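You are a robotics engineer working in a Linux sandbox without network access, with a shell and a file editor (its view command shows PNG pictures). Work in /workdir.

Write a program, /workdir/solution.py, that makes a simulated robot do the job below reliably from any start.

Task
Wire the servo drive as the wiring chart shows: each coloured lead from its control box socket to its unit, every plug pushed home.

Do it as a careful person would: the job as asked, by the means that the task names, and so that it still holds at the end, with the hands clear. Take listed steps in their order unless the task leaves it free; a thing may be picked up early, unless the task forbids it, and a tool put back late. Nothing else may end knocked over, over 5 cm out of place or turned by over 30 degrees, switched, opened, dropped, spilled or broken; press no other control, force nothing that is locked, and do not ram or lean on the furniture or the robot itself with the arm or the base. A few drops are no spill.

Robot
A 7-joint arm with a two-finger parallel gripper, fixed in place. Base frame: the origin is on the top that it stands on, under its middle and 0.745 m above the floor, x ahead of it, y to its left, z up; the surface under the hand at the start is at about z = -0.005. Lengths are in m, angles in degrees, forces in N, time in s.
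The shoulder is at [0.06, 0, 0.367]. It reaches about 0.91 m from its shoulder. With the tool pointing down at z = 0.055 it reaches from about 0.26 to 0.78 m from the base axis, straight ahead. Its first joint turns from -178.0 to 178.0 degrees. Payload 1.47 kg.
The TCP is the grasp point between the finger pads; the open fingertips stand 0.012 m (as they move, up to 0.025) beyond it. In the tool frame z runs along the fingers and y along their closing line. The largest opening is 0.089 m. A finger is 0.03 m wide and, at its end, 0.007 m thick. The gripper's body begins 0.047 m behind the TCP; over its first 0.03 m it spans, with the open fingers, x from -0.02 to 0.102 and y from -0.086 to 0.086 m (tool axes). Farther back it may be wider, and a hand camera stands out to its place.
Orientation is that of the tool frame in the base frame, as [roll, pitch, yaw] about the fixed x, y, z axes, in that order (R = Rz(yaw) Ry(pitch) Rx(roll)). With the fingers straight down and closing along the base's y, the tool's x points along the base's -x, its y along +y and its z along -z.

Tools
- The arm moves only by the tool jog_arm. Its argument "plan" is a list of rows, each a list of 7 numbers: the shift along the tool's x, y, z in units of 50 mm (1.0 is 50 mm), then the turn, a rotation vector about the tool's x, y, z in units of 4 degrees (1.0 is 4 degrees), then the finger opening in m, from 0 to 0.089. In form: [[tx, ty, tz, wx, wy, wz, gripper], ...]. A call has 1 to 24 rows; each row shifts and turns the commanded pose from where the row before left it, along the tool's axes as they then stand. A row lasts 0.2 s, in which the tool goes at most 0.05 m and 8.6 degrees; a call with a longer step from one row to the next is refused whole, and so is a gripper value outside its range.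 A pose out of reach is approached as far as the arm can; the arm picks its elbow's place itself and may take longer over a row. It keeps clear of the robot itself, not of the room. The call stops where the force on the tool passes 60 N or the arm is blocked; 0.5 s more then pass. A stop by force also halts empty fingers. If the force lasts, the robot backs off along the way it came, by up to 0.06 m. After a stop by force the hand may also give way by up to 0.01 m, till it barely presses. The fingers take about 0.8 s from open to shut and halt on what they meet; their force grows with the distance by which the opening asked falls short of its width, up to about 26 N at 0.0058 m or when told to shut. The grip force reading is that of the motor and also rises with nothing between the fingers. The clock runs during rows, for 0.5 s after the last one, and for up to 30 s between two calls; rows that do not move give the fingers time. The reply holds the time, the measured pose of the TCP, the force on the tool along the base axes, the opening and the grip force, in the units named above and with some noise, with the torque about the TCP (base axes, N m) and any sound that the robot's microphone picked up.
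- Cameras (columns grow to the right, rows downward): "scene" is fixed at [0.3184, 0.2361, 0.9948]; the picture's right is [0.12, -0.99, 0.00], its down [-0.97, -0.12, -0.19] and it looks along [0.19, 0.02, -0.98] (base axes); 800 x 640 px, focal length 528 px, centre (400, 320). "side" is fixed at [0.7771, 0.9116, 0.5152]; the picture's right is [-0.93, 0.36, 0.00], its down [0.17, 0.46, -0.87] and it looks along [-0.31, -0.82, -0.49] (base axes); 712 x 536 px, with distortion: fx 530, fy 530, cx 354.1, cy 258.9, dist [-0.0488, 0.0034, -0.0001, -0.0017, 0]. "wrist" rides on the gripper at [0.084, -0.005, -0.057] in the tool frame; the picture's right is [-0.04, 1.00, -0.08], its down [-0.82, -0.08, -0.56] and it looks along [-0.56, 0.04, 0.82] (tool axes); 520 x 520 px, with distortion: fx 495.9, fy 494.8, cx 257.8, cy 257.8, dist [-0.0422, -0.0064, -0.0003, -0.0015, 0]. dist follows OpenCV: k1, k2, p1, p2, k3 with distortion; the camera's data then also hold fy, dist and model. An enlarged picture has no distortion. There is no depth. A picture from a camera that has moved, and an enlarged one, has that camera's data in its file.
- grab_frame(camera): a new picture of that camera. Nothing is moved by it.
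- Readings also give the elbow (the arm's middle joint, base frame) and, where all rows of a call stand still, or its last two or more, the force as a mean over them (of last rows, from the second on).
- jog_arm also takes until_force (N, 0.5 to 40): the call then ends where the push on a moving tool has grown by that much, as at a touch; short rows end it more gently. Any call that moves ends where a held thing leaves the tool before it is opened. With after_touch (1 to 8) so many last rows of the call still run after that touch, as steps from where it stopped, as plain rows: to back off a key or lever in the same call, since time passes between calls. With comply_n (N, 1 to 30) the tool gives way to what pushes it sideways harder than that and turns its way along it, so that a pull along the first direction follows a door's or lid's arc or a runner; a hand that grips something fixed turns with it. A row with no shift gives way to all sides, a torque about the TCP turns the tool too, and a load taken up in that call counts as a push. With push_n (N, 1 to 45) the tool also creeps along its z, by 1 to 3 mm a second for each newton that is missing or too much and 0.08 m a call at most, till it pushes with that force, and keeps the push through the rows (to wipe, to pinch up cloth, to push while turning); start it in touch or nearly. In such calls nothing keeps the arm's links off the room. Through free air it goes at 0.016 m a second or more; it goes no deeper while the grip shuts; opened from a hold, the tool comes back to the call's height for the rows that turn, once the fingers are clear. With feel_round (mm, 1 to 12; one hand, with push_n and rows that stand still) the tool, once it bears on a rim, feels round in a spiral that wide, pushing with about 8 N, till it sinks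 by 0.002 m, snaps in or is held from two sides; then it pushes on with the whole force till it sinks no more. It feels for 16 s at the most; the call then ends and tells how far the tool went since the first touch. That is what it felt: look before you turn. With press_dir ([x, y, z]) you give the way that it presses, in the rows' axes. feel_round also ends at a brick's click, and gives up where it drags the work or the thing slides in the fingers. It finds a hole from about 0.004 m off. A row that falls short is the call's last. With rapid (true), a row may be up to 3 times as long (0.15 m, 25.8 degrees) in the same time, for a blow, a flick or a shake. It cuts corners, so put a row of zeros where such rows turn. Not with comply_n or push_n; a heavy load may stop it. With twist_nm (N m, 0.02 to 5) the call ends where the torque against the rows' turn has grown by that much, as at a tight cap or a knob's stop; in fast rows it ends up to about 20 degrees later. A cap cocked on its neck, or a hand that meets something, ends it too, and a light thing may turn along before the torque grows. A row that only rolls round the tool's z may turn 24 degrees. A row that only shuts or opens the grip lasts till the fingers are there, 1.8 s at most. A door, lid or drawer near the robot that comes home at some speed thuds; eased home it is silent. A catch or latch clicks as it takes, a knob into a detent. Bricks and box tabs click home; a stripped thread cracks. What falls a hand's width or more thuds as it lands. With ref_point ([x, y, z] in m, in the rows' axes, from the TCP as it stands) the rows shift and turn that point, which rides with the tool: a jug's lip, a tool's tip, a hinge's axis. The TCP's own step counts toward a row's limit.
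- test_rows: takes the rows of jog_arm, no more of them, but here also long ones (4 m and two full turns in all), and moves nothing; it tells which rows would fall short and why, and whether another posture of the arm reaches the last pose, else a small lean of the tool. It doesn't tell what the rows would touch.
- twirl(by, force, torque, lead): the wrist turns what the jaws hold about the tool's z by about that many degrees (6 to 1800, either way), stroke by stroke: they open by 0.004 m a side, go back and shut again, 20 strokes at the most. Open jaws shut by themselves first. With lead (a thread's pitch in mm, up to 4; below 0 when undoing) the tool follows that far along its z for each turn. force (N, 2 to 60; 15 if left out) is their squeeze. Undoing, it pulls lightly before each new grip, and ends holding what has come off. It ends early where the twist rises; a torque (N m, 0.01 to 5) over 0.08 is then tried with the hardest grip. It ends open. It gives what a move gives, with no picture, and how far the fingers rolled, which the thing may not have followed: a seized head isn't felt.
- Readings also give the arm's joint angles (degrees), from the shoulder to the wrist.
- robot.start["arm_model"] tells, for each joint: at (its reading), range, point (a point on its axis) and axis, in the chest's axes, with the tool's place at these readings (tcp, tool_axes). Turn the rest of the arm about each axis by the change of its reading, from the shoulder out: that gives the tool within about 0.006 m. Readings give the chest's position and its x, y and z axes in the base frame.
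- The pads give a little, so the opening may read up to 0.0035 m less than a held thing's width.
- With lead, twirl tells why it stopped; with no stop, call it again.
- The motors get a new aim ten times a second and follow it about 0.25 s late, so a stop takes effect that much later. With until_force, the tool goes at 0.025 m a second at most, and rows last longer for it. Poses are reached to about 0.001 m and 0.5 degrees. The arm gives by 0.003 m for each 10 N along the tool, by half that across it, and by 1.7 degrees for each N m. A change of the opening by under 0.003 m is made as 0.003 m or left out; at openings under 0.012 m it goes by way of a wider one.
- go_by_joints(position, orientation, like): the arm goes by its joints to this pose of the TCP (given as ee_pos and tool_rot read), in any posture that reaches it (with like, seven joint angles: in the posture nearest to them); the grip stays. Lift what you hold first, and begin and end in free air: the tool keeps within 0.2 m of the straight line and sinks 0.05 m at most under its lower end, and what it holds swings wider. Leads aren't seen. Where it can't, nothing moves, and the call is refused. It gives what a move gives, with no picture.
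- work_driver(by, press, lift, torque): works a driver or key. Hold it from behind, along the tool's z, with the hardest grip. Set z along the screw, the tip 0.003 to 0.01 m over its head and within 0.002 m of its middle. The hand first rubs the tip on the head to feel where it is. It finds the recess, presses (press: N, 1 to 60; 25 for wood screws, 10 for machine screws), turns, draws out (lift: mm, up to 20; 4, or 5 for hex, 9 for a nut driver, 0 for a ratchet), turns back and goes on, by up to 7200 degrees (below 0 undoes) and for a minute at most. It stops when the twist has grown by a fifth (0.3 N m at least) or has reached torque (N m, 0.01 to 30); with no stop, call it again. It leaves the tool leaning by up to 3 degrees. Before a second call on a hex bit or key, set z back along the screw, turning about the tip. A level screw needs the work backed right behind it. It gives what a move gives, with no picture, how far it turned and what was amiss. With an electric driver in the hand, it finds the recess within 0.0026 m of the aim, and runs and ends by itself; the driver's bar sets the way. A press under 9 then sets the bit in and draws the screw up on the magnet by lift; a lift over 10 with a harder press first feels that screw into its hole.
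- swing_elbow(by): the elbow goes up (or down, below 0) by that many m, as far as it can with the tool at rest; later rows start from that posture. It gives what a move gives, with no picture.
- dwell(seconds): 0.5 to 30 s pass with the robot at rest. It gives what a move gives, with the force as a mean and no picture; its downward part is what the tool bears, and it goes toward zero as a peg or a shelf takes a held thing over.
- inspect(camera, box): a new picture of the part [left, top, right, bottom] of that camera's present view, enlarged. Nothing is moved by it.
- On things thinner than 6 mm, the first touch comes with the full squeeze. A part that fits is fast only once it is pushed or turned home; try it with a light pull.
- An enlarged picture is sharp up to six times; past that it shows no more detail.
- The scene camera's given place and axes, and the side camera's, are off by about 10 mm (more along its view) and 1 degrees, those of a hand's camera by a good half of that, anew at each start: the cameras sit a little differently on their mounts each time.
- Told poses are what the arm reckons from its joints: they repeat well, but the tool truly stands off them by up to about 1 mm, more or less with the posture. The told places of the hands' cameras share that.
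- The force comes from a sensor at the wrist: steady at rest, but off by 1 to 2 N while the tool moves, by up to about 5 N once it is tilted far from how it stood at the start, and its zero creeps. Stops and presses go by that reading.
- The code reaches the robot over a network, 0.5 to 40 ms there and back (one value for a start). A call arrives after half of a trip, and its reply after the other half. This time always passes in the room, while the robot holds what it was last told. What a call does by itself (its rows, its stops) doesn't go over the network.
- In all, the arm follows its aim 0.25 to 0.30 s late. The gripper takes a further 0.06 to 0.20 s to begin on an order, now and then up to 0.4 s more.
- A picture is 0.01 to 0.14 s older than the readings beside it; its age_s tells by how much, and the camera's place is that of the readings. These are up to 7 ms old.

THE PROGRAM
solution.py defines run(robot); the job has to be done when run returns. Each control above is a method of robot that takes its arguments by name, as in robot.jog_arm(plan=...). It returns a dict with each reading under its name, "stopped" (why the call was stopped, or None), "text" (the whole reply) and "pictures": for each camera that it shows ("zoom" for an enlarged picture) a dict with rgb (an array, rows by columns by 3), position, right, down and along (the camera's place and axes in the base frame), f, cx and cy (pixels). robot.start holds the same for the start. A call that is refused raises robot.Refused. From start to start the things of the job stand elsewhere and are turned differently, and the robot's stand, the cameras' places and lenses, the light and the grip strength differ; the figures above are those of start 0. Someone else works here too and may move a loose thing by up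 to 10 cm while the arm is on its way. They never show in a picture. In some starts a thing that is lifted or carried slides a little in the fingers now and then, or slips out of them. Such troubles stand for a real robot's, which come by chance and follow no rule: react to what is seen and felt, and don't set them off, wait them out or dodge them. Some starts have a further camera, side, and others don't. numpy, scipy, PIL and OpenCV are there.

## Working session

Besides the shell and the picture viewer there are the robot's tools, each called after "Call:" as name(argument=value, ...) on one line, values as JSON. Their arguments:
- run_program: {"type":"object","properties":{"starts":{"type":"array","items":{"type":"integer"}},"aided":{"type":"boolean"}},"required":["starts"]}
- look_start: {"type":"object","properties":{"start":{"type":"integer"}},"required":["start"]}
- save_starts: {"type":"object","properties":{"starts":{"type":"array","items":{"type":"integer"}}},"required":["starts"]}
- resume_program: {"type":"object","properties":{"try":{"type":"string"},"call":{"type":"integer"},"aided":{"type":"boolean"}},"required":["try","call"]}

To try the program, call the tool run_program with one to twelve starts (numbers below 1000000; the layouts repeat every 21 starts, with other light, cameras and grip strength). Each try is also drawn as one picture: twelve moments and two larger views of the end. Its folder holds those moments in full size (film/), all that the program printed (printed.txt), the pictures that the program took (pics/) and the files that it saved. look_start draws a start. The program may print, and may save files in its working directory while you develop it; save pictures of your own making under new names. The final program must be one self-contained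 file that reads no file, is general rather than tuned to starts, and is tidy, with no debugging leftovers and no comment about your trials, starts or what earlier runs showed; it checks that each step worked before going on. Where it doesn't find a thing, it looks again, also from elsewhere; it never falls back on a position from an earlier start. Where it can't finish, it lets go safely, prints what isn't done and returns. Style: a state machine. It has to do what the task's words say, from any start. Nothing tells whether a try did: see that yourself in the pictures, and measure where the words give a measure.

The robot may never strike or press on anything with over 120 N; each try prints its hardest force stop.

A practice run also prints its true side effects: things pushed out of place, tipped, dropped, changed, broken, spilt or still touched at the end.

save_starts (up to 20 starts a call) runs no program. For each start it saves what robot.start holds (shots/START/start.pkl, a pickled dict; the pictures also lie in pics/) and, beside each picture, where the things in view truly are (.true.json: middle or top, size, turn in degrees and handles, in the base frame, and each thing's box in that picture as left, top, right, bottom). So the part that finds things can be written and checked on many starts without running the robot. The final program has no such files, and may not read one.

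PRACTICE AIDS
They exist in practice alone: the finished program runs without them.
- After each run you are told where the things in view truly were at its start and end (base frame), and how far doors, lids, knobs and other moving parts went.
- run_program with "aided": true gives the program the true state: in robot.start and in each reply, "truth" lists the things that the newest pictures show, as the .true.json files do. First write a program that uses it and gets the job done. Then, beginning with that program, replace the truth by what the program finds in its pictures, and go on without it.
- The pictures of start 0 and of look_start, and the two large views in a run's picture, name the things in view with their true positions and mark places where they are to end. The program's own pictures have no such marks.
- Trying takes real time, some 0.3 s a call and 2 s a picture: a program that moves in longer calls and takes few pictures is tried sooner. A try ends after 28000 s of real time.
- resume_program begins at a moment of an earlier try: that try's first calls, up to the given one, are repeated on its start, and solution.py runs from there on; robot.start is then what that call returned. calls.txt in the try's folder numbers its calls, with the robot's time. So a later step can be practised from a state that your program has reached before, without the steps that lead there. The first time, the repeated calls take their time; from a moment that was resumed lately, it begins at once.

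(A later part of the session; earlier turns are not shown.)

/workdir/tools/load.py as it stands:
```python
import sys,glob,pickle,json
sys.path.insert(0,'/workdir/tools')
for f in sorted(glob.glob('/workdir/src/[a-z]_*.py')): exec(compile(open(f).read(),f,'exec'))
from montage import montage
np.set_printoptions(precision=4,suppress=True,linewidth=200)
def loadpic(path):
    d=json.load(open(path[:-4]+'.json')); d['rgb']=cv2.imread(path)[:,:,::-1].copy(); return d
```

```bash
cd /workdir && sed -n 900,1200p solution.py
```

```text
            blocked = sum(map(self.awkward, (first, second, bight)))
            blocked += distance_to(self.loops, np.linspace(first, second, 5)).min() < 0.05
            blocked += max(0, 0.07 - self.near * (second - anchor) @ self.row.axes[0])
            crowded = sum(max(0, 0.055 - gap(plug, others)) for plug in (first, second))
            return 10 * blocked + 3 * crowded + max(0, gap(second, anchor) - CABLE_LENGTH) + 0.1 * gap(first, anchor)

        return np.array(min(product(np.arange(-0.24, 0.25, 0.02), np.arange(-0.28, -0.09, 0.02), [0]), key=cost))

    def handy_pose(self, local, heading, height):
        """The upright pose over a place in the row's axes, shifted along the row where that place is awkward."""
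        places = self.row.world(local + np.arange(-15, 16)[:, None] * [0.02, 0, 0])
        place = min(places, key=lambda place: 10 * self.awkward(place) + gap(place, self.row.world(local)))
        return self.hand_at(place, Pose(place, heading), height)

    def lay_lead(self, colour):
        """Draws a loose lead out by its middle, lifts it clear and lays it down with its plugs toward the row."""
        line = self.table.line(colour)
        across = self.row.heading - 90 * self.near
        grip, i = self.pinch(colour, line, CABLE_LENGTH / 2, across, self.loops)
        if not grip:
            return None
        sense = np.sign((line[i + 1] - line[i]) @ toward(grip.heading))
        off_middle = sense * (lengths_along(line)[i] - CABLE_LENGTH / 2)
        hanging = CABLE_LENGTH / 2 + abs(off_middle) + 0.06
        ends = self.row.local(line[[0, -1]]) * [1, 1, 0]
        trapped = distance_to(self.loops, self.table.points([colour])).min() < 0.03
        back = max(0.0, ends[:, 1].max() - (-0.24 if trapped else -0.09))
        drawn = self.row.local(grip.at) - [0, back, 0]
        drawn[1] = max(drawn[1], -0.45)
        over_ends = ends.mean(0) - [0, back + 0.03, 0]
        way = [self.handy_pose(drawn, grip.heading, 0.01), self.handy_pose(over_ends, grip.heading, hanging)]

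        # A pinch off the middle belongs part of the way round the lead's bend.
        bend = self.near * 75 * np.tanh(off_middle / 0.07)
        place = self.free_place(colour) + off_middle * self.row.axes @ toward(across + 0.7 * bend)
        way += [self.handy_pose(place + [0, ahead, 0], across + bend, height) for ahead, height in
                ((0.04, hanging), (0.04, 0.17), (-0.08, 0.09), (-0.16, 0.004))]
        cost = 10 + 50 * abs(off_middle) + 15 * (distance_to(self.loops, grip.at) < 0.005)
        return Move(colour, grip, PINCH, cost, tuple(way))

    def lay_end(self, colour):
        """Draws the loose end of a half-wired lead out along its cable, lifts it and lays it on a free place."""
        line, others = self.table.line(colour), self.others(colour)
        if len(line) < 3:
            return None
        far, near = self.job.wiring[colour]
        anchor, side = (self.anchor(far), self.near) if far in self.job.seated else (self.anchor(near), -self.near)
        tails = [plug.tail for plug in self.table.loose(colour)]
        line = min(line, line[::-1], key=lambda line: gap(line[0], tails) if tails else gap(line[-1], anchor))
        outward = self.row.heading - 90 * side
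        heading = outward + wrap(heading_of(line[0] - line[:6][-1]) - outward)
        grip, i = self.pinch(colour, line, 0.025, heading)
        if not grip:
            return None
        length = lengths_along(line)[i]

        def laid(angle, radius):
            """The cost and the pose for laying the end in that direction and at that distance from the anchor."""
            bearing = self.row.heading - side * angle
            place = anchor + min(radius, 0.85 * (CABLE_LENGTH - length)) * toward(bearing)
            turned = bearing + side * (CABLE_LENGTH - radius) * 450
            plug = place + (length + 0.025) * toward(turned)
            pose = self.hand_at(place, Pose(place, turned + 180 * round((grip.heading - heading) / 180)), 0.006)
            blocked = self.awkward(plug) + max(0, 0.04 - distance_to(self.loops + self.room.bodies, plug))
            crowded = max(0, 0.05 - gap(plug, others)) + max(0, 0.04 - gap(place, grip.at))
            return 100 * (not self.fits(pose, PINCH)) + 10 * blocked + 3 * crowded + abs(angle - 140) / 5000, pose

        choices = [laid(angle, radius) for angle in range(105, 200, 10) for radius in (0.16, 0.21, 0.26)]
        goal = min(choices, key=lambda choice: choice[0])[1]
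        inward = toward(heading_of(anchor - 0.05 * self.row.axes[1] - grip.at))
        drawn = grip.shifted(0.05 * inward + 0.01 * UP)
        if not self.fits(drawn, PINCH):
            drawn = grip.backed(0.01)
        over_goal = goal.shifted(0.2 * (anchor - goal.at) + 0.1 * UP)
        return Move(colour, grip, PINCH, 10, (drawn, drawn.backed(0.09), over_goal, goal))

    # The choice.

    def moves(self, colour):
        """The moves for this lead, with what speaks against them as cost."""
        job = self.job
        begun = len(job.open_sockets(colour)) == 1
        plugging, laying = (self.second_end, self.lay_end) if begun else (self.first_end, self.lay_lead)
        loose = {other: self.table.points([other]) for other in COLOURS if other != colour and job.open_sockets(other)}
        covered = [lead for lead in loose.values() if distance_to([self.loop(colour)], lead).min(initial=1) < 0.005]
        under = any(self.table.lies_on(other, colour) for other in loose)
        cost = -100 * begun - 50 * (job.laid == colour) + 30 * under
        cost += sum(6 + 200 * self.awkward(lead.mean(0)) for lead in covered)
        extras = 7 * job.pluggings[colour] + 20 * (under and not begun), 8 * job.layings[colour]
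        return [replace(move, cost=move.cost + cost + extra)
                for move, extra in zip((plugging(colour), laying(colour)), extras) if move]

    def choose(self):
        moves = [move for colour in self.job.wiring if self.job.open_sockets(colour) for move in self.moves(colour)]
        return min(moves, key=lambda move: move.cost, default=None)

    def refine(self, move):
        """The move with its grip set by a close look at the table; None where the lead is no longer there."""
        if move.plug:
            plugs = [plug for plug in self.table.loose(move.colour) if gap(plug.tail, move.plug.tail) < 0.02]
            return self.plug_in(plugs[0], move.socket) if plugs else None
        stretch = self.table.stretch_at(move.colour, move.grip.at, 0.02)
        grip = stretch and self.pinch_pose(*stretch, move.grip.heading)
        return grip and replace(move, grip=grip)


# ----------------------------------------------------------------------------------------------------- the job

class Job:
    """The state machine. Each state is a method that returns the next state, or raises Trouble.

    find_row > measure_sockets > read_chart > touch_table > survey
    survey > approach > pick > lay_out > survey
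    survey > approach > pick > carry > find_hole > push_home > check_plug (> push_again > check_plug) > survey
    survey > review > report
    Trouble > recover > find_row or survey, and report after too many
    """

    def __init__(self, robot):
        self.robot = robot
        self.arm = Arm(robot)
        self.row = self.room = self.move = None
        self.target = None          # the pose that is taken to have the held plug home
        self.sockets = {}           # 0 to 3 on the control box and 4 to 7 on the units, each from the left
        self.labels = []
        self.wiring = {}            # for each colour its two sockets, the one that is farther from the robot first
        self.seated = {}            # for each socket with a plug in it, the move that put it there
        self.home = {}              # for each socket whose plug is home, how far that was seen to stand off
        self.laid = None            # the colour of the lead that has just been laid out anew
        self.pluggings, self.layings, self.pushes = Counter(), Counter(), Counter()
        self.offsets = [0.0005 * UP]        # how far from their reckoned places the holes were felt
        self.holding = False
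        self.no_load = np.zeros((2, 3))
        self.troubles = 0
        self.fresh_start = self.find_row

    @property
    def near(self):
        """1 if the robot stands to the right of the row's middle, else -1."""
        return np.sign(self.row.local(self.arm.shoulder)[0])

    def open_sockets(self, colour):
        return [socket for socket in self.wiring[colour] if socket not in self.seated]

    def socket_frame(self, socket):
        return Frame(self.sockets[socket], self.row.heading)

    def run(self):
        state = self.find_row
        while state:
            try:
                state = state()
            except (Trouble, self.robot.Refused, ValueError, cv2.error) as trouble:
                print(f"{state.__name__}: {trouble}")
                self.troubles += 1
                state = self.report if state == self.recover else self.recover

    # Getting about.

    def way_to(self, pose):
        """The way to a pose, straight or over whatever is between."""
        ends = [self.arm.aim, pose]
        needed = min(0.015, 0.9 * self.room.clearance(ends, self.arm.opening))
        for height in (0.0, 0.16, 0.24, 0.3):
            way = [end.shifted((height - end.at[2]) * UP) for end in ends if end.at[2] < height] + [pose]
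            if self.room.clearance(self.arm.steps(way, 0.02, 10)[0], self.arm.opening) >= needed:
                return way
        raise Trouble("there is no free way")

    def travel(self, pose):
        self.arm.go(*self.way_to(pose), settle=2)

    def go_to_middle(self):
        arm = self.arm
        arm.opening = WIDE
        middle = Pose(self.row.world([0, -0.17, 0.3]), self.row.heading)
        there = arm.move(*self.way_to(middle))
        if not there:
            arm.move(replace(arm.aim, at=middle.at))
        if arm.twisted or not there:
            arm.swing_to(middle)

    def view_from(self, pose):
        """A picture from a pose; None, with the hand back in the middle, if the arm does not get there."""
        return self.arm.look() if self.arm.move(*self.way_to(pose), settle=2) else self.go_to_middle()

    def view_of(self, target, distance, turn=0.0, lean=0.0, roll=0.0):
        """A picture of the target, from as near to that attitude as the arm gets; None if it gets nowhere near.
        After a trouble the things are seen from another distance."""
        arm = self.arm
        distance *= (1.0, 1.07, 0.94)[self.troubles % 3]
        for tried in sorted(range(-50, 51, 5), key=lambda tried: abs(tried - roll)):
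            pose = arm.looking_at(target, distance, Pose(target, self.row.heading + turn, lean, tried))
            in_the_open = pose.at[2] > 0.08 and gap(pose.at, arm.shoulder) > 0.26
            if in_the_open and arm.reaches(pose, 0.032) and self.room.clearance([pose], WIDE) > 0.025:
                return self.view_from(pose)
        return None

    def hand_mask(self, view):
        return view.covered([self.arm.pose.world(corners(*box)) for box in finger_boxes(self.arm.width - 0.004)[:6]])

    def overview(self):
        """Looks over the table. A plug that is no longer in its socket counts as loose again."""
        self.go_to_middle()
        views = []
        for across in (-0.28, 0.28, 0):
            view = self.view_of(self.row.world([across * self.near, -0.2, 0]), 0.5, lean=-10)
            if view:
                views.append((view, self.hand_mask(view)))
        if self.arm.twisted:
            self.go_to_middle()
        for view, hand in views:
            masks = colour_masks(view)
            for socket, move in list(self.seated.items()):
                body = grid(self.socket_frame(socket).world([0, -BODY / 2, 0]), *self.row.axes[:2], 0.008, 0.02, 0.002)
                if view.shows(body).all() and view.marks(body, masks[move.colour] | hand).mean() < 0.2:
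                    self.unseat(socket)
                    self.troubles += 1
        return Table(views, self.row, self.room, self.row.world([0, -0.2, 0]), 1.04, 0.56)

    def unseat(self, socket):
        del self.seated[socket], self.room.plugs[socket], self.pushes[socket]
        self.home.pop(socket, None)

    # States that find things.

    def find_row(self):
        """Finds the control box in the scene picture, with the arm drawn aside if need be, and then from close by."""
        arm = self.arm
        for swing in (0, 50, -100, None):
            view = View(self.robot.grab_frame(camera="scene")["pictures"]["scene"])
            middle = view.eye + view.axes[2] * (BOX_HEIGHT - view.eye[2]) / view.axes[2, 2]
            score, row = find_control_box(view, middle, 1.2, 0.004, range(0, 360, 4))
            if score > 0.7:
                break
            if swing is None:
                raise Trouble("the control box is not to be seen")
            drawn_in = arm.shoulder + 0.3 * toward(arm.azimuth(arm.aim.at) + swing) + 0.1 * UP
            arm.go(arm.aim.shifted((drawn_in - arm.aim.at) * UP), Pose(drawn_in, arm.aim.heading + swing))
        azimuth = arm.azimuth(row.origin)
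        self.row = row = Frame(row.origin, azimuth + (row.heading - azimuth) % 360)
        self.room = Room(row, UNIT_PLACES)
        middle, top = row.world([[0, -0.17, 0.3], [0, UNIT_DEPTH / 2, BOX_HEIGHT]])
        arm.go(arm.aim.shifted(min(0, -0.03 - row.local(arm.aim.at)[1]) * row.axes[1]))
        arm.move(Pose(middle, 180 + arm.azimuth(middle) - np.clip(arm.wrist_turn(arm.aim), -120, 120)))
        arm.swing_to(Pose(middle, row.heading))
        view = self.view_of(top, 0.33) or arm.look()
        score, self.row = find_control_box(view, top, 0.36, 0.0015, row.heading + np.arange(-6, 7))
        if score < 0.62:
            raise Trouble("the control box is not where it seemed to be")
        self.room = Room(self.row, UNIT_PLACES)
        return self.measure_sockets

    def measure_sockets(self):
        """Sights the holes from many sides and distances, which also gives the error of the hand camera."""
        arm, near = self.arm, self.near
        sightings, self.sockets, arm.camera_error = [], {}, np.zeros(6)

        def sight(numbers, across, width, height, aside, *viewpoint):
            middle, target = self.row.world([[across, 0, SOCKET_HEIGHT], [across + aside, 0, SOCKET_HEIGHT]])
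            view = self.view_of(target, *viewpoint)
            holes = dict(zip(numbers, find_holes(view, self.row, middle, width, height, len(numbers)) if view else []))
            if len(holes) == len(numbers):
                new = [(number, view.picture, view.project(hole)) for number, hole in holes.items()]
                *fit, misses = adjust(sightings + new, self.row, holes | self.sockets, arm.camera_error)
                if misses.max() < 6:
                    self.row, self.sockets, arm.camera_error = fit
                    sightings.extend(new)

        square_on = (0, 0.26, 0, 25), (0, 0.2, 0, 25), (-0.08, 0.35, 0, 25), (0.08, 0.35, 0, 25)
        slanting = (0, 0.26, 30, 15, -30), (0, 0.26, 30, 10, 30), (0, 0.26, -25, 15, 30), (0, 0.26, -25, 10, -30)
        for viewpoint in square_on + slanting:
            sight((0, 1, 2, 3), 0.0, 0.165, 0.03 if sightings else 0.04, *viewpoint)
        for side, numbers in ((-1, (4, 5)), (1, (6, 7))):
            self.go_to_middle()
            viewpoints = ((0.26, -25, 22), (0.3, -15, 5), (0.22, -15, 12)) if side == near else (
                (0.22, 0, 25), (0.26, 25, 25), (0.32, 10, 20))
            for distance, turn, lean in viewpoints:
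                sight(numbers, 0.227 * side, 0.19, 0.016, 0, distance, turn * near, lean)
        if any(sum(seen == number for seen, _, _ in sightings) < (5 if number < 4 else 2) for number in range(8)):
            raise Trouble("not all sockets were found")
        self.labels = [[] for _ in range(8)]
        for number, picture, _ in sightings:
            label = socket_label(View(picture, arm.camera_error), self.row, self.sockets[number], number < 4)
            if label is not None:
                self.labels[number].append(label)
        self.room = Room(self.row, [self.row.local(self.sockets[number])[0] for number in range(4, 8)])
        return self.read_chart

    def read_chart(self):
        """Matches the letters and names on the chart with those over the sockets."""
        self.go_to_middle()
        for across, distance, lean in ((0, 0.5, 52), (-0.1, 0.55, 48), (0.1, 0.55, 48), (0, 0.42, 58)):
            target = self.row.world([across, 0.16, 0.28])
            view = self.view_of(target, distance, lean=lean)
            bars = chart_bars(view, grid(target, self.row.axes[0], -UP, 0.8, 0.4, 0.001)) if view else []
            if sorted(colour for colour, _ in bars) != sorted(COLOURS):
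                continue
            letters, names = chart_lines(view, bars)
            outlets, units = pair_up(letters, self.labels[:4]), pair_up(names, self.labels[4:])
            if outlets is not None and units is not None:
```

```bash
cd /workdir && sed -n 1200,1482p solution.py; cat src/dev.py; cat tools/build.sh tools/tr.sh tools/sub.py; ls src tools
```

```text
            if outlets is not None and units is not None:
                for (colour, _), *pair in zip(bars, outlets.tolist(), (units + 4).tolist()):
                    self.wiring[colour] = sorted(pair, key=lambda n: self.near * self.row.local(self.sockets[n])[0])
                return self.touch_table
        raise Trouble("the chart could not be read")

    def touch_table(self):
        """Feels for the table's height on a free spot."""
        arm, things = self.arm, self.overview().points(COLOURS)
        spots = grid(self.row.world([0, -0.15, 0]), *self.row.axes[:2], 0.24, 0.2, 0.02).reshape(-1, 3)
        spot = max(spots, key=lambda spot: min(gap(spot, things), 0.06) - 0.05 * gap(spot, self.row.origin))
        pose = Pose(spot + TIP * UP, self.row.heading)
        arm.opening = 0.02
        self.travel(pose.shifted(0.02 * UP))
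        missed = arm.move(pose.shifted(-0.012 * UP), step=0.001, until_force=3)
        self.room.table = arm.pose.at[2] - TIP
        arm.go(pose.shifted(0.1 * UP))
        if missed or abs(self.room.table - spot[2]) > 0.005:
            raise Trouble("the table is not where it seemed to be")
        self.fresh_start = self.survey
        return self.survey

    # States that handle the leads.

    def survey(self):
        if len(self.seated) == 8:
            return self.review
        self.move = move = Planner(self, self.overview(), 0.0015).choose()
        if not move:
            raise Trouble("no lead is seen that can be gripped")
        (self.pluggings if move.plug else self.layings)[move.colour] += 1
        self.troubles += self.layings[move.colour] > 2
        return self.approach if self.troubles < MOST_TROUBLES else self.report

    def approach(self):
        """Looks at the lead from close over it and sets the grip right."""
        for _ in range(3):
            move = self.move
            self.arm.opening = 0.06
            self.travel(move.grip.backed(0.075))
            view = self.arm.look()
            table = Table([(view, self.hand_mask(view))], self.row, self.room, move.grip.at, 0.24, 0.24)
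            self.move = Planner(self, table).refine(move)
            if not self.move:
                raise Trouble("the lead is not where it was, or can't be gripped")
            if gap(self.move.grip.at, move.grip.at) < 0.008:
                return self.pick
        raise Trouble("the lead keeps moving")

    def take(self, grip, opening, closed=0.0):
        """Comes down along the fingers to a pose and closes them, just clear of whatever they touch there."""
        arm = self.arm
        arm.opening = opening
        arm.go(*self.way_to(grip.backed(0.05)), settle=4)
        self.no_load = arm.load
        if not arm.move(grip.backed(0.001), step=0.004, until_force=4):
            if norm(arm.pose.at - grip.at) > 0.006:
                raise Trouble("the fingers met something")
            grip = grip.backed(-grip.local(arm.pose.at)[2])
        arm.go_exactly(grip)
        bearing = (self.no_load[0] - arm.load[0]) @ grip.axes[:, 2]
        if bearing > 2:
            arm.go(arm.aim.backed(0.0004 * bearing), settle=2)
        arm.grip(closed)

    def pick(self):
        self.target = None
        self.take(self.move.grip, self.move.opening)
        self.check_hold()
        return self.carry if self.move.plug else self.lay_out

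    def check_hold(self):
        least, most = (0.012, 0.0185) if self.move.plug else (0.0008, 0.0055)
        self.holding = least < self.arm.width < most
        if not self.holding:
            raise Trouble("the fingers don't hold the lead")

    def tow(self, *poses):
        """Takes the held lead as near to each pose as the arm gets. It goes on after a tug that does not last."""
        arm = self.arm
        for pose in poses:
            for tries_left in (2, 1, 0):
                arm.move(pose, step=0.02, until_force=TOW)
                self.check_hold()
                if not arm.reading["stopped"]:
                    break
                if norm(arm.load[0] - self.no_load[0]) > 2 or not tries_left:
                    raise Trouble("the lead has caught on something")

    def lay_out(self):
        arm, move = self.arm, self.move
        self.tow(arm.aim.backed(0.006), *move.way)
        if arm.aim.at[2] > move.way[-1].at[2] + 0.01:
            raise Trouble("the arm fell short")
        self.laid, self.pluggings[move.colour] = move.colour, 0
        self.let_go()
        return self.survey

    def carry(self):
        """Takes the plug to its socket, allowing for where it has come to sit between the fingers."""
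        arm, move = self.arm, self.move
        middle = np.r_[move.plug.frame.origin[:2], self.room.table + arm.width / 2]
        front = arm.pose.local(middle + move.plug.length / 2 * toward(arm.pose.heading)) * [1, 0, 1]
        for home in move.homes:
            home = home.placing(front, self.sockets[move.socket])
            before = home.shifted(-(PIN + 0.008) * self.row.axes[1])
            way = arm.aim.backed(0.085), before.backed(0.045), before
            if arm.can_follow(*way, home):
                self.move, self.target = replace(move, homes=(home,)), home
                self.tow(*way)
                return self.find_hole
        raise Trouble("the arm can't take the plug to its socket from here")

    def short_of_home(self):
        return (self.target.at - self.arm.pose.at) @ self.row.axes[1]

    def tipped_home(self, tilt):
        """The pose that has the pin home if the plug is held with its nose up by that much.
        The hand is tipped to level the plug, as far as there is room."""
        home = self.move.homes[0]
        rear, tip = self.socket_frame(self.move.socket).world([[0, -BODY, 0], [0, PIN, 0]])
        level = replace(home, lean=home.lean - tilt).placing(home.local(rear), rear)
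        for share in np.linspace(1, 0, 11):
            pose = home.blend(level, share).placing(level.local(tip), tip)
            if self.arm.reaches(pose, 0.012) and self.room.clearance([pose], 0.022) > 0.002:
                break
        return pose

    def press(self, push):
        """One step toward pushing the plug with that force, giving way to what pushes or tilts its pin."""
        arm, target = self.arm, self.target
        right, ahead, _ = self.row.axes
        pin = target.local(self.sockets[self.move.socket] + 0.7 * PIN * ahead)
        force, torque = arm.load - self.no_load
        tilt = 7.0 * (torque - np.cross(arm.pose.axes @ pin, force))
        error = force + push * ahead
        least_lean = min(target.lean, self.move.homes[0].lean - 4)
        attitude = replace(arm.aim, heading=np.clip(arm.aim.heading + tilt[2], target.heading - 6, target.heading + 6),
                           lean=np.clip(arm.aim.lean + tilt @ right, least_lean, target.lean + 10))
        shift = 0.00025 * (error + (error @ ahead) * ahead)
        arm.move(attitude.placing(pin, arm.aim.world(pin) + shift), step=0.002, settle=3)
        if arm.width < 0.002:
            self.check_hold()

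    def find_hole(self):
        """Tries the pin where the hole is expected, going by the plugs so far, and then round it, till it goes in."""
        arm, home, ahead = self.arm, self.move.homes[0], self.row.axes[1]
        tip = self.sockets[self.move.socket] + PIN * ahead
        arm.sounds, inside = "", PIN / 2
        for left, tilt in SEARCH:
            self.target = self.tipped_home(tilt).shifted(left * home.axes[:, 1] + np.median(self.offsets, 0))
            arm.go_exactly(self.target.shifted(-(PIN + 0.008) * ahead), step=0.004)
            self.no_load = arm.load
            arm.move(self.target, step=0.002, until_force=3)
            arm.move(arm.aim, settle=2)
            touch = self.short_of_home()
            for push in (6, 9, 12, 14, 14):
                self.press(push)
                if self.short_of_home() < max(touch - 0.0025, inside):
                    offset = self.row.local(arm.pose.world(home.local(tip))) - self.row.local(tip)
                    if norm(offset[::2]) < 0.003:
                        self.offsets.append(offset[::2] @ self.row.axes[::2])
                    return self.push_home
            inside = touch - 0.0025
            arm.go(arm.pose.shifted(-0.005 * ahead), step=0.003)
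            self.check_hold()
        raise Trouble("the pin does not find the hole")

    def push(self, most):
        """Pushes harder and harder till the plug has snapped in, once more after that, and eases off again.
        It gives up where the fingers have slid along the plug nearly to the socket."""
        arm = self.arm
        fingertips = np.concatenate([corners(*box) for box in finger_boxes(arm.width)[:2]])
        for push in [*range(16, most + 1, 4), most]:
            snapped = "snap" in arm.sounds
            self.press(push)
            slid = self.row.local(arm.pose.world(fingertips))[:, 1].max() > -0.0025
            if snapped or slid or arm.reading["stopped"]:
                break
        arm.move(arm.pose, step=0.002, settle=2)
        self.press(2)
        self.press(0)

    def push_home(self):
        move = self.move
        self.seated[move.socket], self.holding = move, False
        self.room.add_plug(move.socket, self.socket_frame(move.socket))
        self.push(40)
        self.let_go()
        return self.check_plug

    def plug_views(self):
        """Pictures of the plug of the present move, from close over it and then from farther off."""
        yield self.view_from(self.move.homes[0].backed(0.075))
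        for distance in (0.23, 0.3):
            yield self.view_of(self.socket_frame(self.move.socket).world([0, -BODY, 0]), distance, lean=10)

    def stand_off(self):
        """Looks how far the plug of the present move stands off its socket."""
        move = self.move
        self.arm.opening = 0.06
        for view in filter(None, self.plug_views()):
            reach = plug_reach(view, move.colour, self.socket_frame(move.socket))
            if reach:
                return reach - BODY * gap(self.sockets[0], self.sockets[3]) / (3 * SOCKET_PITCH)
        self.unseat(move.socket)
        raise Trouble(f"the {move.colour} plug is not seen in its socket")

    def check_plug(self):
        """A plug is home if it looks so, and has snapped in or has not yielded to a second push."""
        move, off = self.move, self.stand_off()
        snapped = "snap" in self.arm.sounds and off < 2 * HOME
        if not snapped and (off > HOME or not self.pushes[move.socket]):
            return self.push_again
        self.home[move.socket] = off
        self.laid, self.pluggings[move.colour], self.layings[move.colour] = None, 0, 0
        return self.survey

    def push_again(self):
        """Grips a plug that is not home anew and pushes it by its body. Next time, if its pin is well in, it is pushed
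        from behind its shoulder. After that it is given up, to be drawn out and laid down."""
        arm, move, ahead = self.arm, self.move, self.row.axes[1]
        self.target = move.homes[0]
        self.troubles += 1
        self.pushes[move.socket] += 1
        self.home.pop(move.socket, None)
        off = self.stand_off()
        behind, closed = (0.026, 0.0105) if self.pushes[move.socket] == 2 and off < 0.01 else (0.0, 0.0)
        self.take(self.target.shifted(-(off + behind) * ahead), 0.024, closed)
        if not behind and (self.pushes[move.socket] > 1 or arm.width < 1.5 * PLUG_RADIUS):
            self.unseat(move.socket)
            self.check_hold()
            raise Trouble(f"the {move.colour} plug does not go home")
        arm.sounds = ""
        for push in (4, 8, 12):
            self.press(push)
        self.push(44)
        arm.move(arm.aim.shifted(-behind / 6 * ahead))
        self.let_go()
        return self.check_plug

    def let_go(self):
        self.holding = False
        self.arm.grip(max(0.024, self.arm.opening))
        self.arm.move(self.arm.aim.backed(0.06), step=0.02, until_force=TOW)

    # States that begin anew, or end.

    def recover(self):
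        """Lays a held plug back, and a held cable half way back, or else where it is. Gets the hand clear."""
        arm, move = self.arm, self.move
        arm.move(arm.pose, step=0.002)
        if self.holding:
            way = [move.grip.backed(0.003)]
            if not move.plug:
                way = [way[0].shifted((arm.aim.at - move.grip.at) * [0.5, 0.5, 0])]
            elif self.target and gap(arm.aim.at, self.target.at) < 2 * PIN:
                out = arm.aim.shifted((self.short_of_home() - 2 * PIN) * self.row.axes[1])
                arm.move(out, step=0.003)
                way = [out.backed(0.045), move.grip.backed(0.085)] + way
            if not arm.move(*way, step=0.02, until_force=TOW):
                arm.move(arm.aim.shifted((way[-1].at - arm.aim.at) * UP), step=0.004, until_force=TOW)
        if self.holding or arm.aim.at[2] < 0.12:
            self.let_go()
        return self.fresh_start if self.troubles < MOST_TROUBLES else self.report

    def review(self):
        """Looks from close by whether every plug is still home."""
        for socket, self.move in list(self.seated.items()):
            self.go_to_middle()
            if socket not in self.home or self.stand_off() > self.home[socket] + HOME:
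                return self.push_again
        self.go_to_middle()
        return self.report

    def report(self):
        done = [colour for colour, sockets in self.wiring.items() if all(socket in self.home for socket in sockets)]
        undone = [colour for colour in COLOURS if colour not in done]
        print(f"Not done, not home at both ends: {', '.join(undone)}." if undone else "All four leads are wired.")


def run(robot):
    Job(robot).run()


# ---- development only
import pickle, time, traceback
np.set_printoptions(precision=4, suppress=True, linewidth=200)
class Spy:
    def __init__(s, robot):
        s._r = robot; s.start = robot.start; s.Refused = robot.Refused; s.n = 0; s.log = []; s.f = open('trace.txt', 'w'); s.truth = robot.start.get('truth', []); s.kept = [dict(tag='start', n=-1, start={**robot.start, 'pictures': {'wrist': robot.start['pictures']['wrist']}})]; s.presses = []; s.picture = None
    def note(s, *a):
        print(*a, file=s.f, flush=True)
    def __getattr__(s, name):
        def call(**kw):
            try: r = getattr(s._r, name)(**kw)
            except s.Refused as e:
                print('refused', s.n, name, e); raise
            s.n += 1
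            skip = ('t:', 'ee_pos', 'tool_rot', 'contact_force', 'torque:', 'grip_width', 'gripper_force', 'joint', 'elbow', 'chest', 'taken', 'mean force')
            extra = [l[:110] for l in r['text'].split('\n') if not l.startswith(skip)]
            opts = {k: (len(v) if k == 'plan' else v) for k, v in kw.items() if k not in ('press_dir', 'like', 'position', 'orientation')}
            s.note(' ', s.n, name, opts, *([r['t'], r['ee_pos'], r['tool_rot'], 'F', r['contact_force'], 'g', r['grip_width'], 'q', [round(q) for q in r['joint angles']]] if 'ee_pos' in r else []), extra)
            s.log.append(dict(n=s.n, name=name, kw=kw, reply={k: v for k, v in r.items() if k != 'pictures'}))
            if r['pictures'] and 'truth' in r: s.truth = r['truth']
            if 'wrist' in r['pictures']: s.picture = r['pictures']['wrist']
            return r
        return call
    def keep(s, tag, job, m):
        s.kept.append(dict(tag=tag, n=s.n, colour=m.colour, socket=m.socket, pose=vars(job.arm.pose), grip=vars(m.grip), way=[vars(p) for p in m.way + m.homes[:1]], plug=m.plug and (m.plug.frame.origin, m.plug.frame.heading, m.plug.length), width=job.arm.width, err=job.arm.camera_error, truth=s.truth, picture=s.picture))
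    def draw(s, job, table, views):
        places = grid(job.row.world([0, -0.19, job.room.table - job.row.origin[2]]), job.row.axes[0], -job.row.axes[1], 0.84, 0.56, 0.0015)
        im = np.zeros(places.shape, np.uint8); best = np.full(places.shape[:2], np.inf)
        for view, hand in views:
            off = np.where(view.shows(places) & ~view.marks(places, hand), norm(view.project(places) - view.centre), np.inf)
            im[off < best] = view.sample(places)[off < best]; best = np.minimum(best, off)
        px = lambda p: (int((job.row.local(p)[0] + 0.42) / 0.0015), int((0.09 - job.row.local(p)[1]) / 0.0015))
        for p in table.plugs:
            cv2.line(im, px(p.frame.origin), px(p.frame.world([0, 0.035, 0])), (255, 0, 255), 1)
        for c in COLOURS:
            for q in table.line(c)[:99 * bool(job.open_sockets(c))]: cv2.circle(im, px(q), 1, (255, 255, 255), -1)
        cv2.imwrite(f'plan{s.n:04d}.png', im[:, :, ::-1])
        s.kept.append(dict(tag='table', n=s.n, row=vars(job.row), sockets=job.sockets, seated=set(job.seated), wiring=job.wiring, z=job.room.table, err=job.arm.camera_error, views=[(v.picture, h) for v, h in views], aim=vars(job.arm.aim)))
    def close(s):
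        pickle.dump(s.log, open('log.pkl', 'wb')); pickle.dump(s.kept, open('kept.pkl', 'wb'))
def hook(cls, name):
    def deco(f):
        old = getattr(cls, name)
        def new(self, *a, **k): return f(self, lambda: old(self, *a, **k), *a)
        new.__name__ = name; setattr(cls, name, new)
    return deco
for _n in 'find_row measure_sockets read_chart touch_table survey approach pick lay_out carry find_hole push_home check_plug push_again recover review'.split():
    def _state(job, old, name=_n):
        s, m = job.robot, job.move
        s.note('STATE', name, *((m.colour, m.socket) if m else ()))
        if name == 'push_again': print('push again', s.n, m.colour, m.socket)
        try: r = old()
        except (Trouble, s.Refused) as e:
            print(s.n, end=' '); s.note('TROUBLE', e)
            if m:
                if name != 'approach': job.arm.look()
                s.keep('trouble', job, m)
            if 'side' in s.start['pictures']: cv2.imwrite(f'side{s.n:04d}.png', s.grab_frame(camera='side')['pictures']['side']['rgb'][:, :, ::-1])
            raise
        if name == 'measure_sockets': s.note('cal', (job.arm.camera_error * 1000).round(1), (job.row.local([job.sockets[n] for n in range(8)])[:, 0] * 1000).round(1))
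        if name == 'read_chart': s.note(job.wiring)
        return r
    hook(Job, _n)(_state)
@hook(Table, '__init__')
def _(t, old, views, *a): old(); t.views = views
@hook(Job, 'overview')
def _(job, old):
    t = old(); job.robot.draw(job, t, t.views); return t
@hook(Job, 'unseat')
def _(job, old, socket): print('unseat', job.robot.n, socket); old()
@hook(Job, 'tipped_home')
def _(job, old, tilt):
    p = old(); job.robot.note('TRY', tilt, job.move.homes[0].lean - p.lean)
    if tilt: print('x', end='')
    return p
@hook(Planner, 'moves')
def _(p, old, colour):
    r = old(); p.job.robot.note('MOVES', [(m.colour, m.socket, round(m.cost, 1)) for m in r]); return r
@hook(Job, 'press')
def _(job, old, push):
    old()
    arm, home, A = job.arm, job.target, job.row.axes
    pin = home.local(job.sockets[job.move.socket] + 0.7 * PIN * A[1])
    f, t = arm.load - job.no_load
    m = t - np.cross(arm.pose.axes @ pin, f)
    job.robot.presses.append((push, *((arm.pose.world(pin) - home.world(pin)) @ A.T * 1000).round(1), *(f @ A.T).round(1), *(m @ A.T)[[0, 2]].round(2), round(arm.pose.lean - home.lean, 1), round(arm.pose.heading - home.heading, 1), arm.width * 1000))
@hook(Job, 'push')
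def _(job, old, most):
    old(); s = job.robot
    s.note('INSERT', s.n, job.move.colour, job.move.socket, 'roll', job.move.homes[0].roll, 'first', np.array(s.presses[0][1:4]), 'end', np.array(s.presses[-1])[[1, 2, 3, 9, 10]], 'max', -min(p[5] for p in s.presses), job.arm.sounds)
    s.note(np.array(s.presses)); s.presses = []
    if 'snap' not in job.arm.sounds: print('no snap', s.n, job.move.colour, job.move.socket)
@hook(Job, 'stand_off')
def _(job, old):
    off = old(); job.robot.keep('seated', job, job.move); job.robot.note('OFF', job.move.colour, job.move.socket, round(off * 1000, 1)); return off
_run = run
def run(robot):
    robot = Spy(robot)
    try: _run(robot)
    finally: robot.close()
#!/bin/sh
cd /workdir; if [ "$1" = final ]; then cat src/[a-z]_*.py > solution.py; else cat src/[a-z]_*.py src/dev.py > solution.py; fi; python -m py_compile solution.py
#!/bin/sh
# tr.sh run from to
awk -v a=$2 -v b=$3 '{ if ($1 ~ /^[0-9]+$/) n=$1+0; if (n>=a && n<=b) print }' /workdir/runs/$1/trace.txt | sed "s/the force on the tool changed by as much as was asked.*/FORCE/; s/jog_arm //; s/'//g; s/out of reach, approached as far as the arm can/OOR/" | cut -c1-${4:-230}
def sub(f,a,b):
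    f='/workdir/src/'+f
    t=open(f).read(); assert t.count(a)==1,(f,a,t.count(a)); open(f,'w').write(t.replace(a,b))
src:
a_base.py
b_arm.py
c_row.py
d_room.py
dev.py
e_leads.py
f_chart.py
g_plan.py
h_job.py

tools:
build.sh
cam.py
depth.py
dev_tilt.py
drop.py
held.py
ins.py
kept.py
load.py
montage.py
off.py
slip.py
sub.py
tip.py
tr.sh
```

View /workdir/runs/028_start1018/film.png

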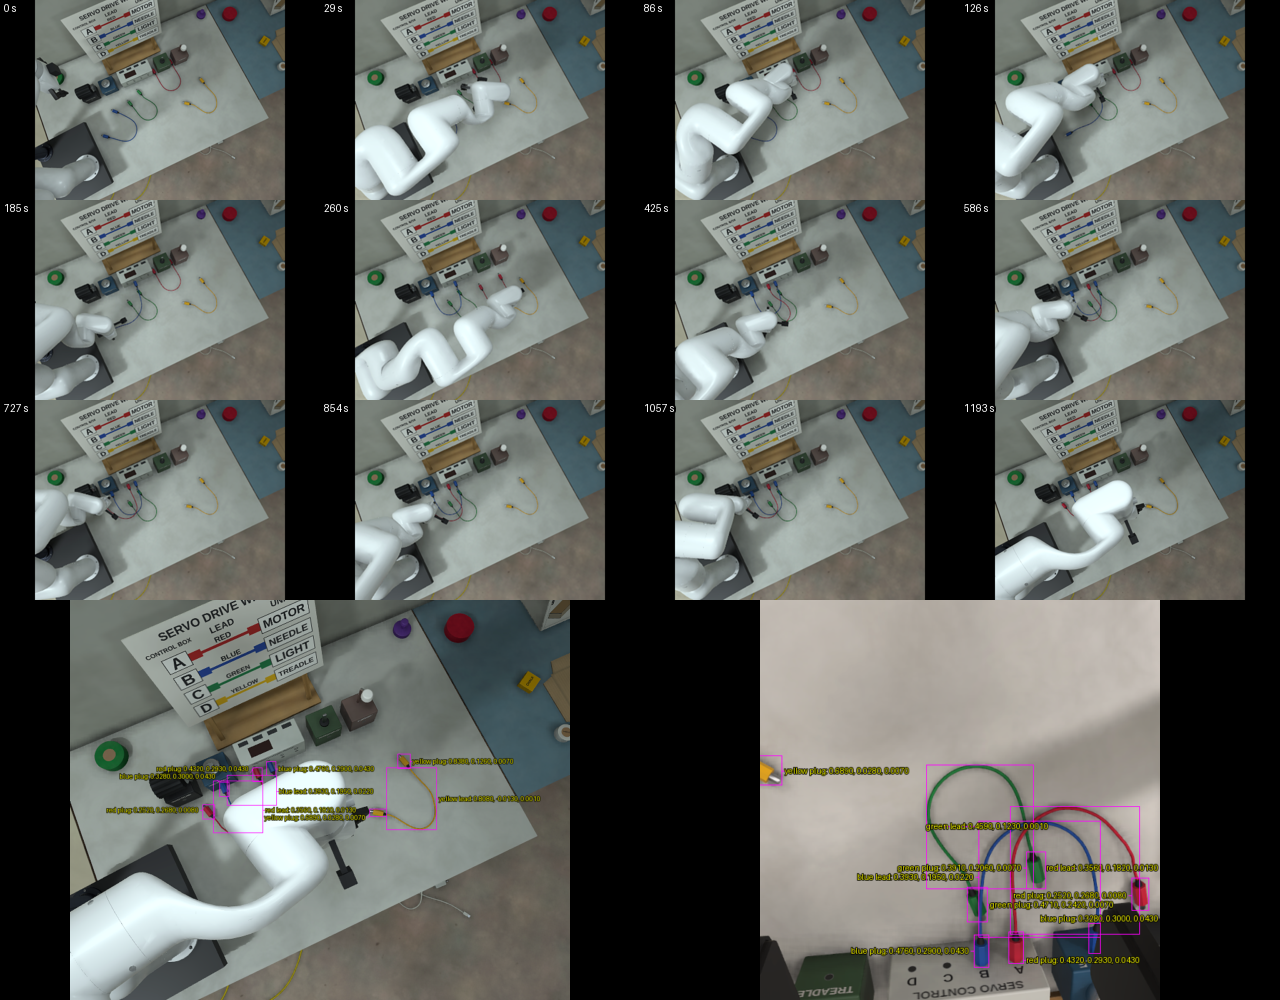

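```bash
cd /workdir && ls runs/028_start1018 runs/028_start1018/pics | head -40; wc runs/028_start1018/calls.txt; grep -n "test_rows" runs/028_start1018/calls.txt | head -20 | cut -c1-300; sed -n 225,260p runs/028_start1018/calls.txt | cut -c1-260; ls runs | tail -50
```

```text
runs/028_start1018:
calls.txt
film
film.png
pics
printed.txt
solution.py

runs/028_start1018/pics:
000_scene.json
000_scene.png
000_side.json
000_side.png
000_wrist.json
000_wrist.png
001_scene.json
001_scene.png
008_wrist.json
008_wrist.png
010_wrist.json
010_wrist.png
013_wrist.json
013_wrist.png
015_wrist.json
015_wrist.png
017_wrist.json
017_wrist.png
020_wrist.json
020_wrist.png
022_wrist.json
022_wrist.png
025_wrist.json
025_wrist.png
027_wrist.json
027_wrist.png
033_wrist.json
033_wrist.png
035_wrist.json
035_wrist.png
037_wrist.json
  665  2660 13745 runs/028_start1018/calls.txt
65:65 114.3 s test_rows
102:102 184.9 s test_rows
160:160 327.6 s test_rows
200:200 401.4 s test_rows
201:201 401.4 s test_rows
222:222 436.3 s test_rows
223:223 436.3 s test_rows
262:262 514.1 s test_rows
263:263 514.2 s test_rows
281:281 545.3 s test_rows
282:282 545.3 s test_rows
303:303 579.9 s test_rows
304:304 580.0 s test_rows
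346:346 661.7 s test_rows
347:347 661.7 s test_rows
366:366 693.9 s test_rows
367:367 694.0 s test_rows
388:388 730.2 s test_rows
389:389 730.3 s test_rows
410:410 764.6 s test_rows
225 437.9 s jog_arm
226 439.2 s jog_arm
227 442.2 s jog_arm
228 445.0 s jog_arm
229 447.4 s jog_arm
230 447.4 s grab_frame
231 450.4 s jog_arm
232 450.5 s grab_frame
233 452.5 s jog_arm
234 452.5 s grab_frame
235 459.5 s jog_arm
236 459.5 s grab_frame
237 461.3 s jog_arm
238 464.5 s jog_arm
239 465.7 s jog_arm
240 466.8 s jog_arm
241 468.4 s jog_arm
242 469.2 s jog_arm
243 471.9 s jog_arm
244 476.0 s jog_arm
245 480.1 s jog_arm
246 484.6 s jog_arm
247 486.0 s jog_arm
248 489.0 s jog_arm
249 491.2 s jog_arm
250 493.6 s jog_arm
251 493.6 s grab_frame
252 496.6 s jog_arm
253 496.7 s grab_frame
254 498.7 s jog_arm
255 498.7 s grab_frame
256 505.9 s jog_arm
257 506.0 s grab_frame
258 507.8 s jog_arm
259 511.3 s jog_arm
260 512.5 s jog_arm
021_start19
021_start27
021_start39
022_start39
023_start27
024_start48
024_start6
025_start105
025_start106
025_start107
025_start108
025_start109
025_start110
025_start111
025_start112
025_start113
025_start114
025_start115
026_start116
026_start117
026_start118
026_start119
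026_start120
026_start121
026_start122
026_start123
026_start124
026_start125
026_start130
027_start42
027_start43
027_start46
027_start49
027_start50
027_start51
027_start52
027_start54
027_start60
027_start62
028_start1008
028_start1009
028_start1010
028_start1011
028_start1012
028_start1013
028_start1014
028_start1015
028_start1016
028_start1017
028_start1018
```

View /workdir/runs/028_start1014/film.png

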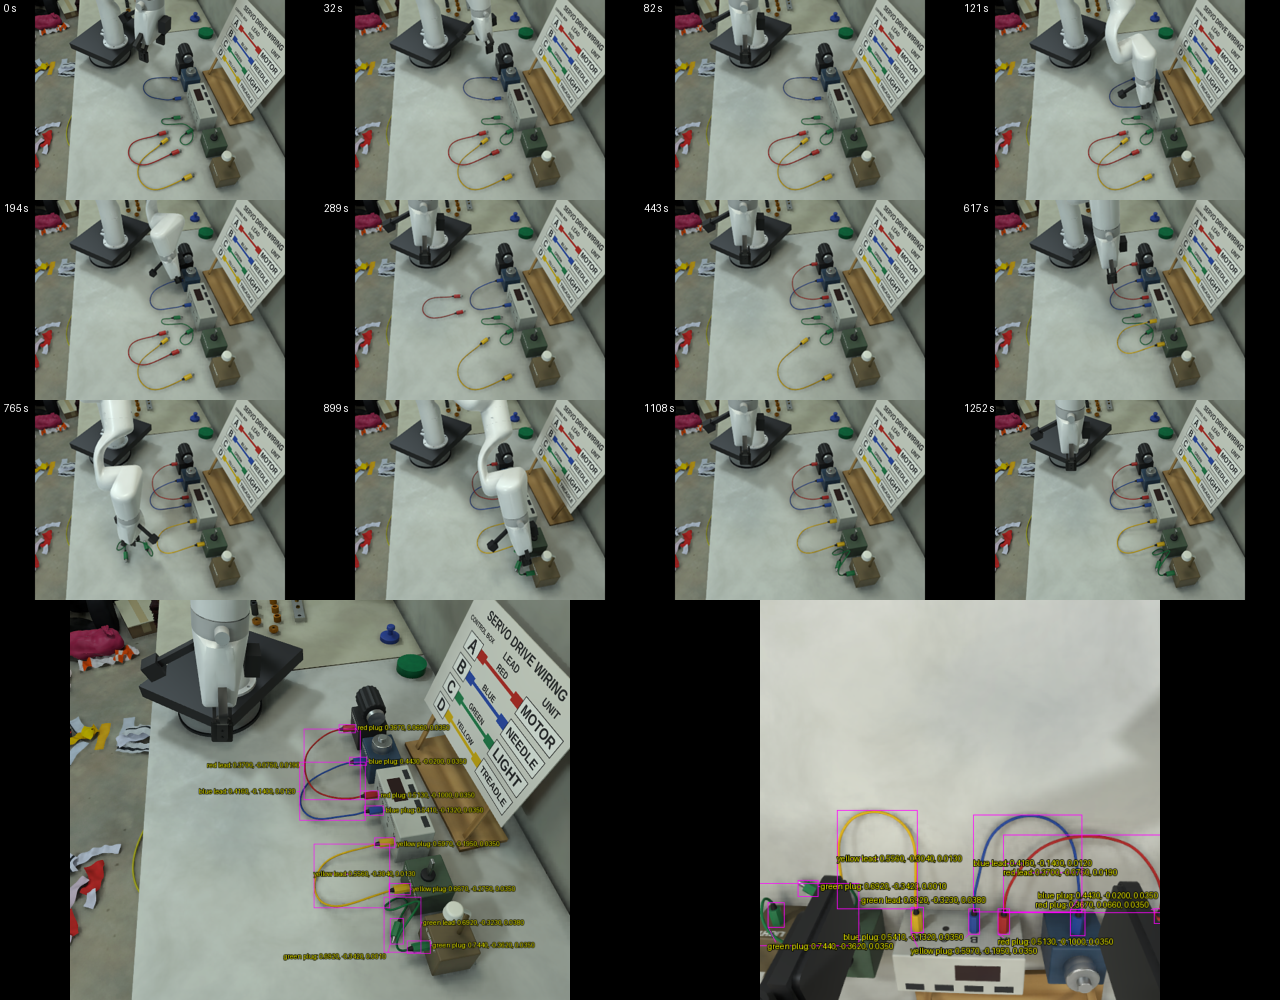

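```bash
cd /workdir && cat tools/montage.py; ls runs/028_start1014/pics/*.png | xargs -n1 basename | tr '\n' ' '; ls runs/028_start1014/film; cat tools/kept.py tools/off.py
```

```text
import sys, cv2, numpy as np
def montage(files, out, cols, scale=1.0, labels=None):
    ims=[]
    for i,f in enumerate(files):
        im=cv2.imread(f) if isinstance(f,str) else f.copy()
        if scale!=1: im=cv2.resize(im,None,fx=scale,fy=scale,interpolation=cv2.INTER_AREA if scale<1 else cv2.INTER_CUBIC)
        if labels: cv2.putText(im,str(labels[i]),(5,20),0,0.6,(0,0,255),2)
        ims.append(im)
    h=max(i.shape[0] for i in ims); w=max(i.shape[1] for i in ims)
    rows=(len(ims)+cols-1)//cols
    M=np.zeros((rows*h,cols*w,3),np.uint8)
    for k,im in enumerate(ims):
        if im.ndim==2: im=cv2.cvtColor(im,cv2.COLOR_GRAY2BGR)
        M[k//cols*h:k//cols*h+im.shape[0],k%cols*w:k%cols*w+im.shape[1]]=im
    cv2.imwrite(out,M)
if __name__=='__main__':
    montage(sys.argv[4:],sys.argv[1],int(sys.argv[2]),float(sys.argv[3]),[f.split('/')[-1][:-4] if 'runs' in f else f.split('/')[1] for f in sys.argv[4:]])
000_scene.png 000_side.png 000_wrist.png 001_scene.png 007_wrist.png 009_wrist.png 011_wrist.png 014_wrist.png 016_wrist.png 018_wrist.png 021_wrist.png 023_wrist.png 026_wrist.png 029_wrist.png 032_wrist.png 036_wrist.png 038_wrist.png 040_wrist.png 044_wrist.png 048_wrist.png 051_wrist.png 053_wrist.png 062_wrist.png 064_wrist.png 067_wrist.png 070_wrist.png 107_wrist.png 111_wrist.png 113_wrist.png 115_wrist.png 118_wrist.png 153_wrist.png 156_wrist.png 158_wrist.png 160_wrist.png 163_wrist.png 185_wrist.png 187_wrist.png 190_wrist.png 192_wrist.png 228_wrist.png 232_wrist.png 234_wrist.png 236_wrist.png 238_wrist.png 274_wrist.png 278_wrist.png 280_wrist.png 283_wrist.png 285_wrist.png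 316_wrist.png 320_wrist.png 322_wrist.png 324_wrist.png 327_wrist.png 360_wrist.png 364_wrist.png 366_wrist.png 368_wrist.png 370_wrist.png 381_wrist.png 383_wrist.png 385_wrist.png 387_wrist.png 404_wrist.png 406_wrist.png 408_wrist.png 411_wrist.png 432_wrist.png 434_wrist.png 436_wrist.png 439_wrist.png 458_wrist.png 460_wrist.png 462_wrist.png 464_wrist.png 494_wrist.png 496_wrist.png 518_wrist.png 522_wrist.png 525_wrist.png 527_wrist.png 531_wrist.png 533_wrist.png 535_wrist.png 539_wrist.png 541_wrist.png 543_wrist.png 547_wrist.png 549_wrist.png 551_wrist.png 555_wrist.png 558_wrist.png 560_wrist.png 564_wrist.png 566_wrist.png 568_wrist.png 572_wrist.png 574_wrist.png 576_wrist.png 580_wrist.png 582_wrist.png 584_wrist.png 588_wrist.png 590_wrist.png 593_wrist.png 597_wrist.png 599_wrist.png 601_wrist.png 606_wrist.png 608_wrist.png 610_wrist.png 614_wrist.png 616_wrist.png 618_wrist.png 622_wrist.png 624_wrist.png 626_wrist.png 631_wrist.png 633_wrist.png 635_wrist.png 639_wrist.png 641_wrist.png 643_wrist.png 647_wrist.png 649_wrist.png 651_wrist.png 655_wrist.png 657_wrist.png 659_wrist.png 663_wrist.png 665_wrist.png 668_wrist.png 672_wrist.png 674_wrist.png 676_wrist.png 680_wrist.png 682_wrist.png 684_wrist.png 689_wrist.png 691_wrist.png 693_wrist.png 697_wrist.png 699_wrist.png 701_wrist.png 705_wrist.png 708_wrist.png 710_wrist.png 714_wrist.png 716_wrist.png 718_wrist.png 00_0s.png
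01_32s.png
02_82s.png
03_121s.png
04_194s.png
05_289s.png
06_443s.png
07_617s.png
08_765s.png
09_899s.png
10_1108s.png
11_1252s.png
import sys,pickle
exec(open('/workdir/tools/load.py').read())
ims=[];lab=[]
for spec in sys.argv[1:]:
    d,sel=spec.split(':'); sel=sel.split(',')
    for k in pickle.load(open(f'runs/{d}/kept.pkl','rb')):
        if 'picture' in k and (k['tag'] in sel or str(k['n']) in sel):
            ims.append(np.ascontiguousarray(k['picture']['rgb'][:,:,::-1])); lab.append(f"{d} {k['n']} {k['tag']} {k['colour']}")
montage(ims,'/tmp/m.png',min(len(ims),4),.75 if len(ims)>3 else 1,lab)
exec(open('/workdir/tools/load.py').read())
class Fake:
    def __init__(s,start): s.start=start
    def note(s,*a): print(*a)
def restore(d,n):
    K=pickle.load(open(f'/workdir/runs/{d}/kept.pkl','rb'))
    T=[k for k in K if k['tag']=='table' and k['n']<=n][-1]
    st=[k for k in K if k['tag']=='start']
    st=st[0]['start'] if st else pickle.load(open(f"/workdir/shots/{d.split('start')[1]}/start.pkl",'rb'))
    job=Job(Fake(st)); job.row=Frame(**T['row']); job.sockets=T['sockets']; job.wiring=T['wiring']; job.arm.camera_error=T['err']
    job.room=Room(job.row,[job.row.local(job.sockets[i])[0] for i in range(4,8)]); job.room.table=T['z']
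    job.seated={s:None for s in T['seated']}
    for s in job.seated: job.room.plugs[s]=(job.socket_frame(s),(-PLUG_RADIUS,-BODY-BOOT,-PLUG_RADIUS),(PLUG_RADIUS,0,PLUG_RADIUS))
    def table(): return Table([(View(p,T['err']),h) for p,h in T['views']],job.row,job.room,job.row.world([0,-.2,0]),1.04,.56)
    return job,table,{k['n']:k for k in K}
def close(job,k):
    view=View(k['picture'],k['err']); P=Pose(**k['pose'])
    hand=view.covered([P.world(corners(*b)) for b in finger_boxes(k['width']-.004)[:6]])
    return view,hand,Table([(view,hand)],job.row,job.room,k['grip']['at'],.24,.24)
```

```bash
cd /workdir && P=runs/028_start1014/pics; python tools/montage.py /tmp/m.png 4 0.9 $P/067_wrist.png $P/370_wrist.png $P/387_wrist.png $P/408_wrist.png $P/411_wrist.png $P/436_wrist.png $P/439_wrist.png $P/458_wrist.png $P/464_wrist.png $P/494_wrist.png $P/518_wrist.png $P/522_wrist.png; cat tools/load.py
```

```text
import sys,glob,pickle,json
sys.path.insert(0,'/workdir/tools')
for f in sorted(glob.glob('/workdir/src/[a-z]_*.py')): exec(compile(open(f).read(),f,'exec'))
from montage import montage
np.set_printoptions(precision=4,suppress=True,linewidth=200)
def loadpic(path):
    d=json.load(open(path[:-4]+'.json')); d['rgb']=cv2.imread(path)[:,:,::-1].copy(); return d
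```

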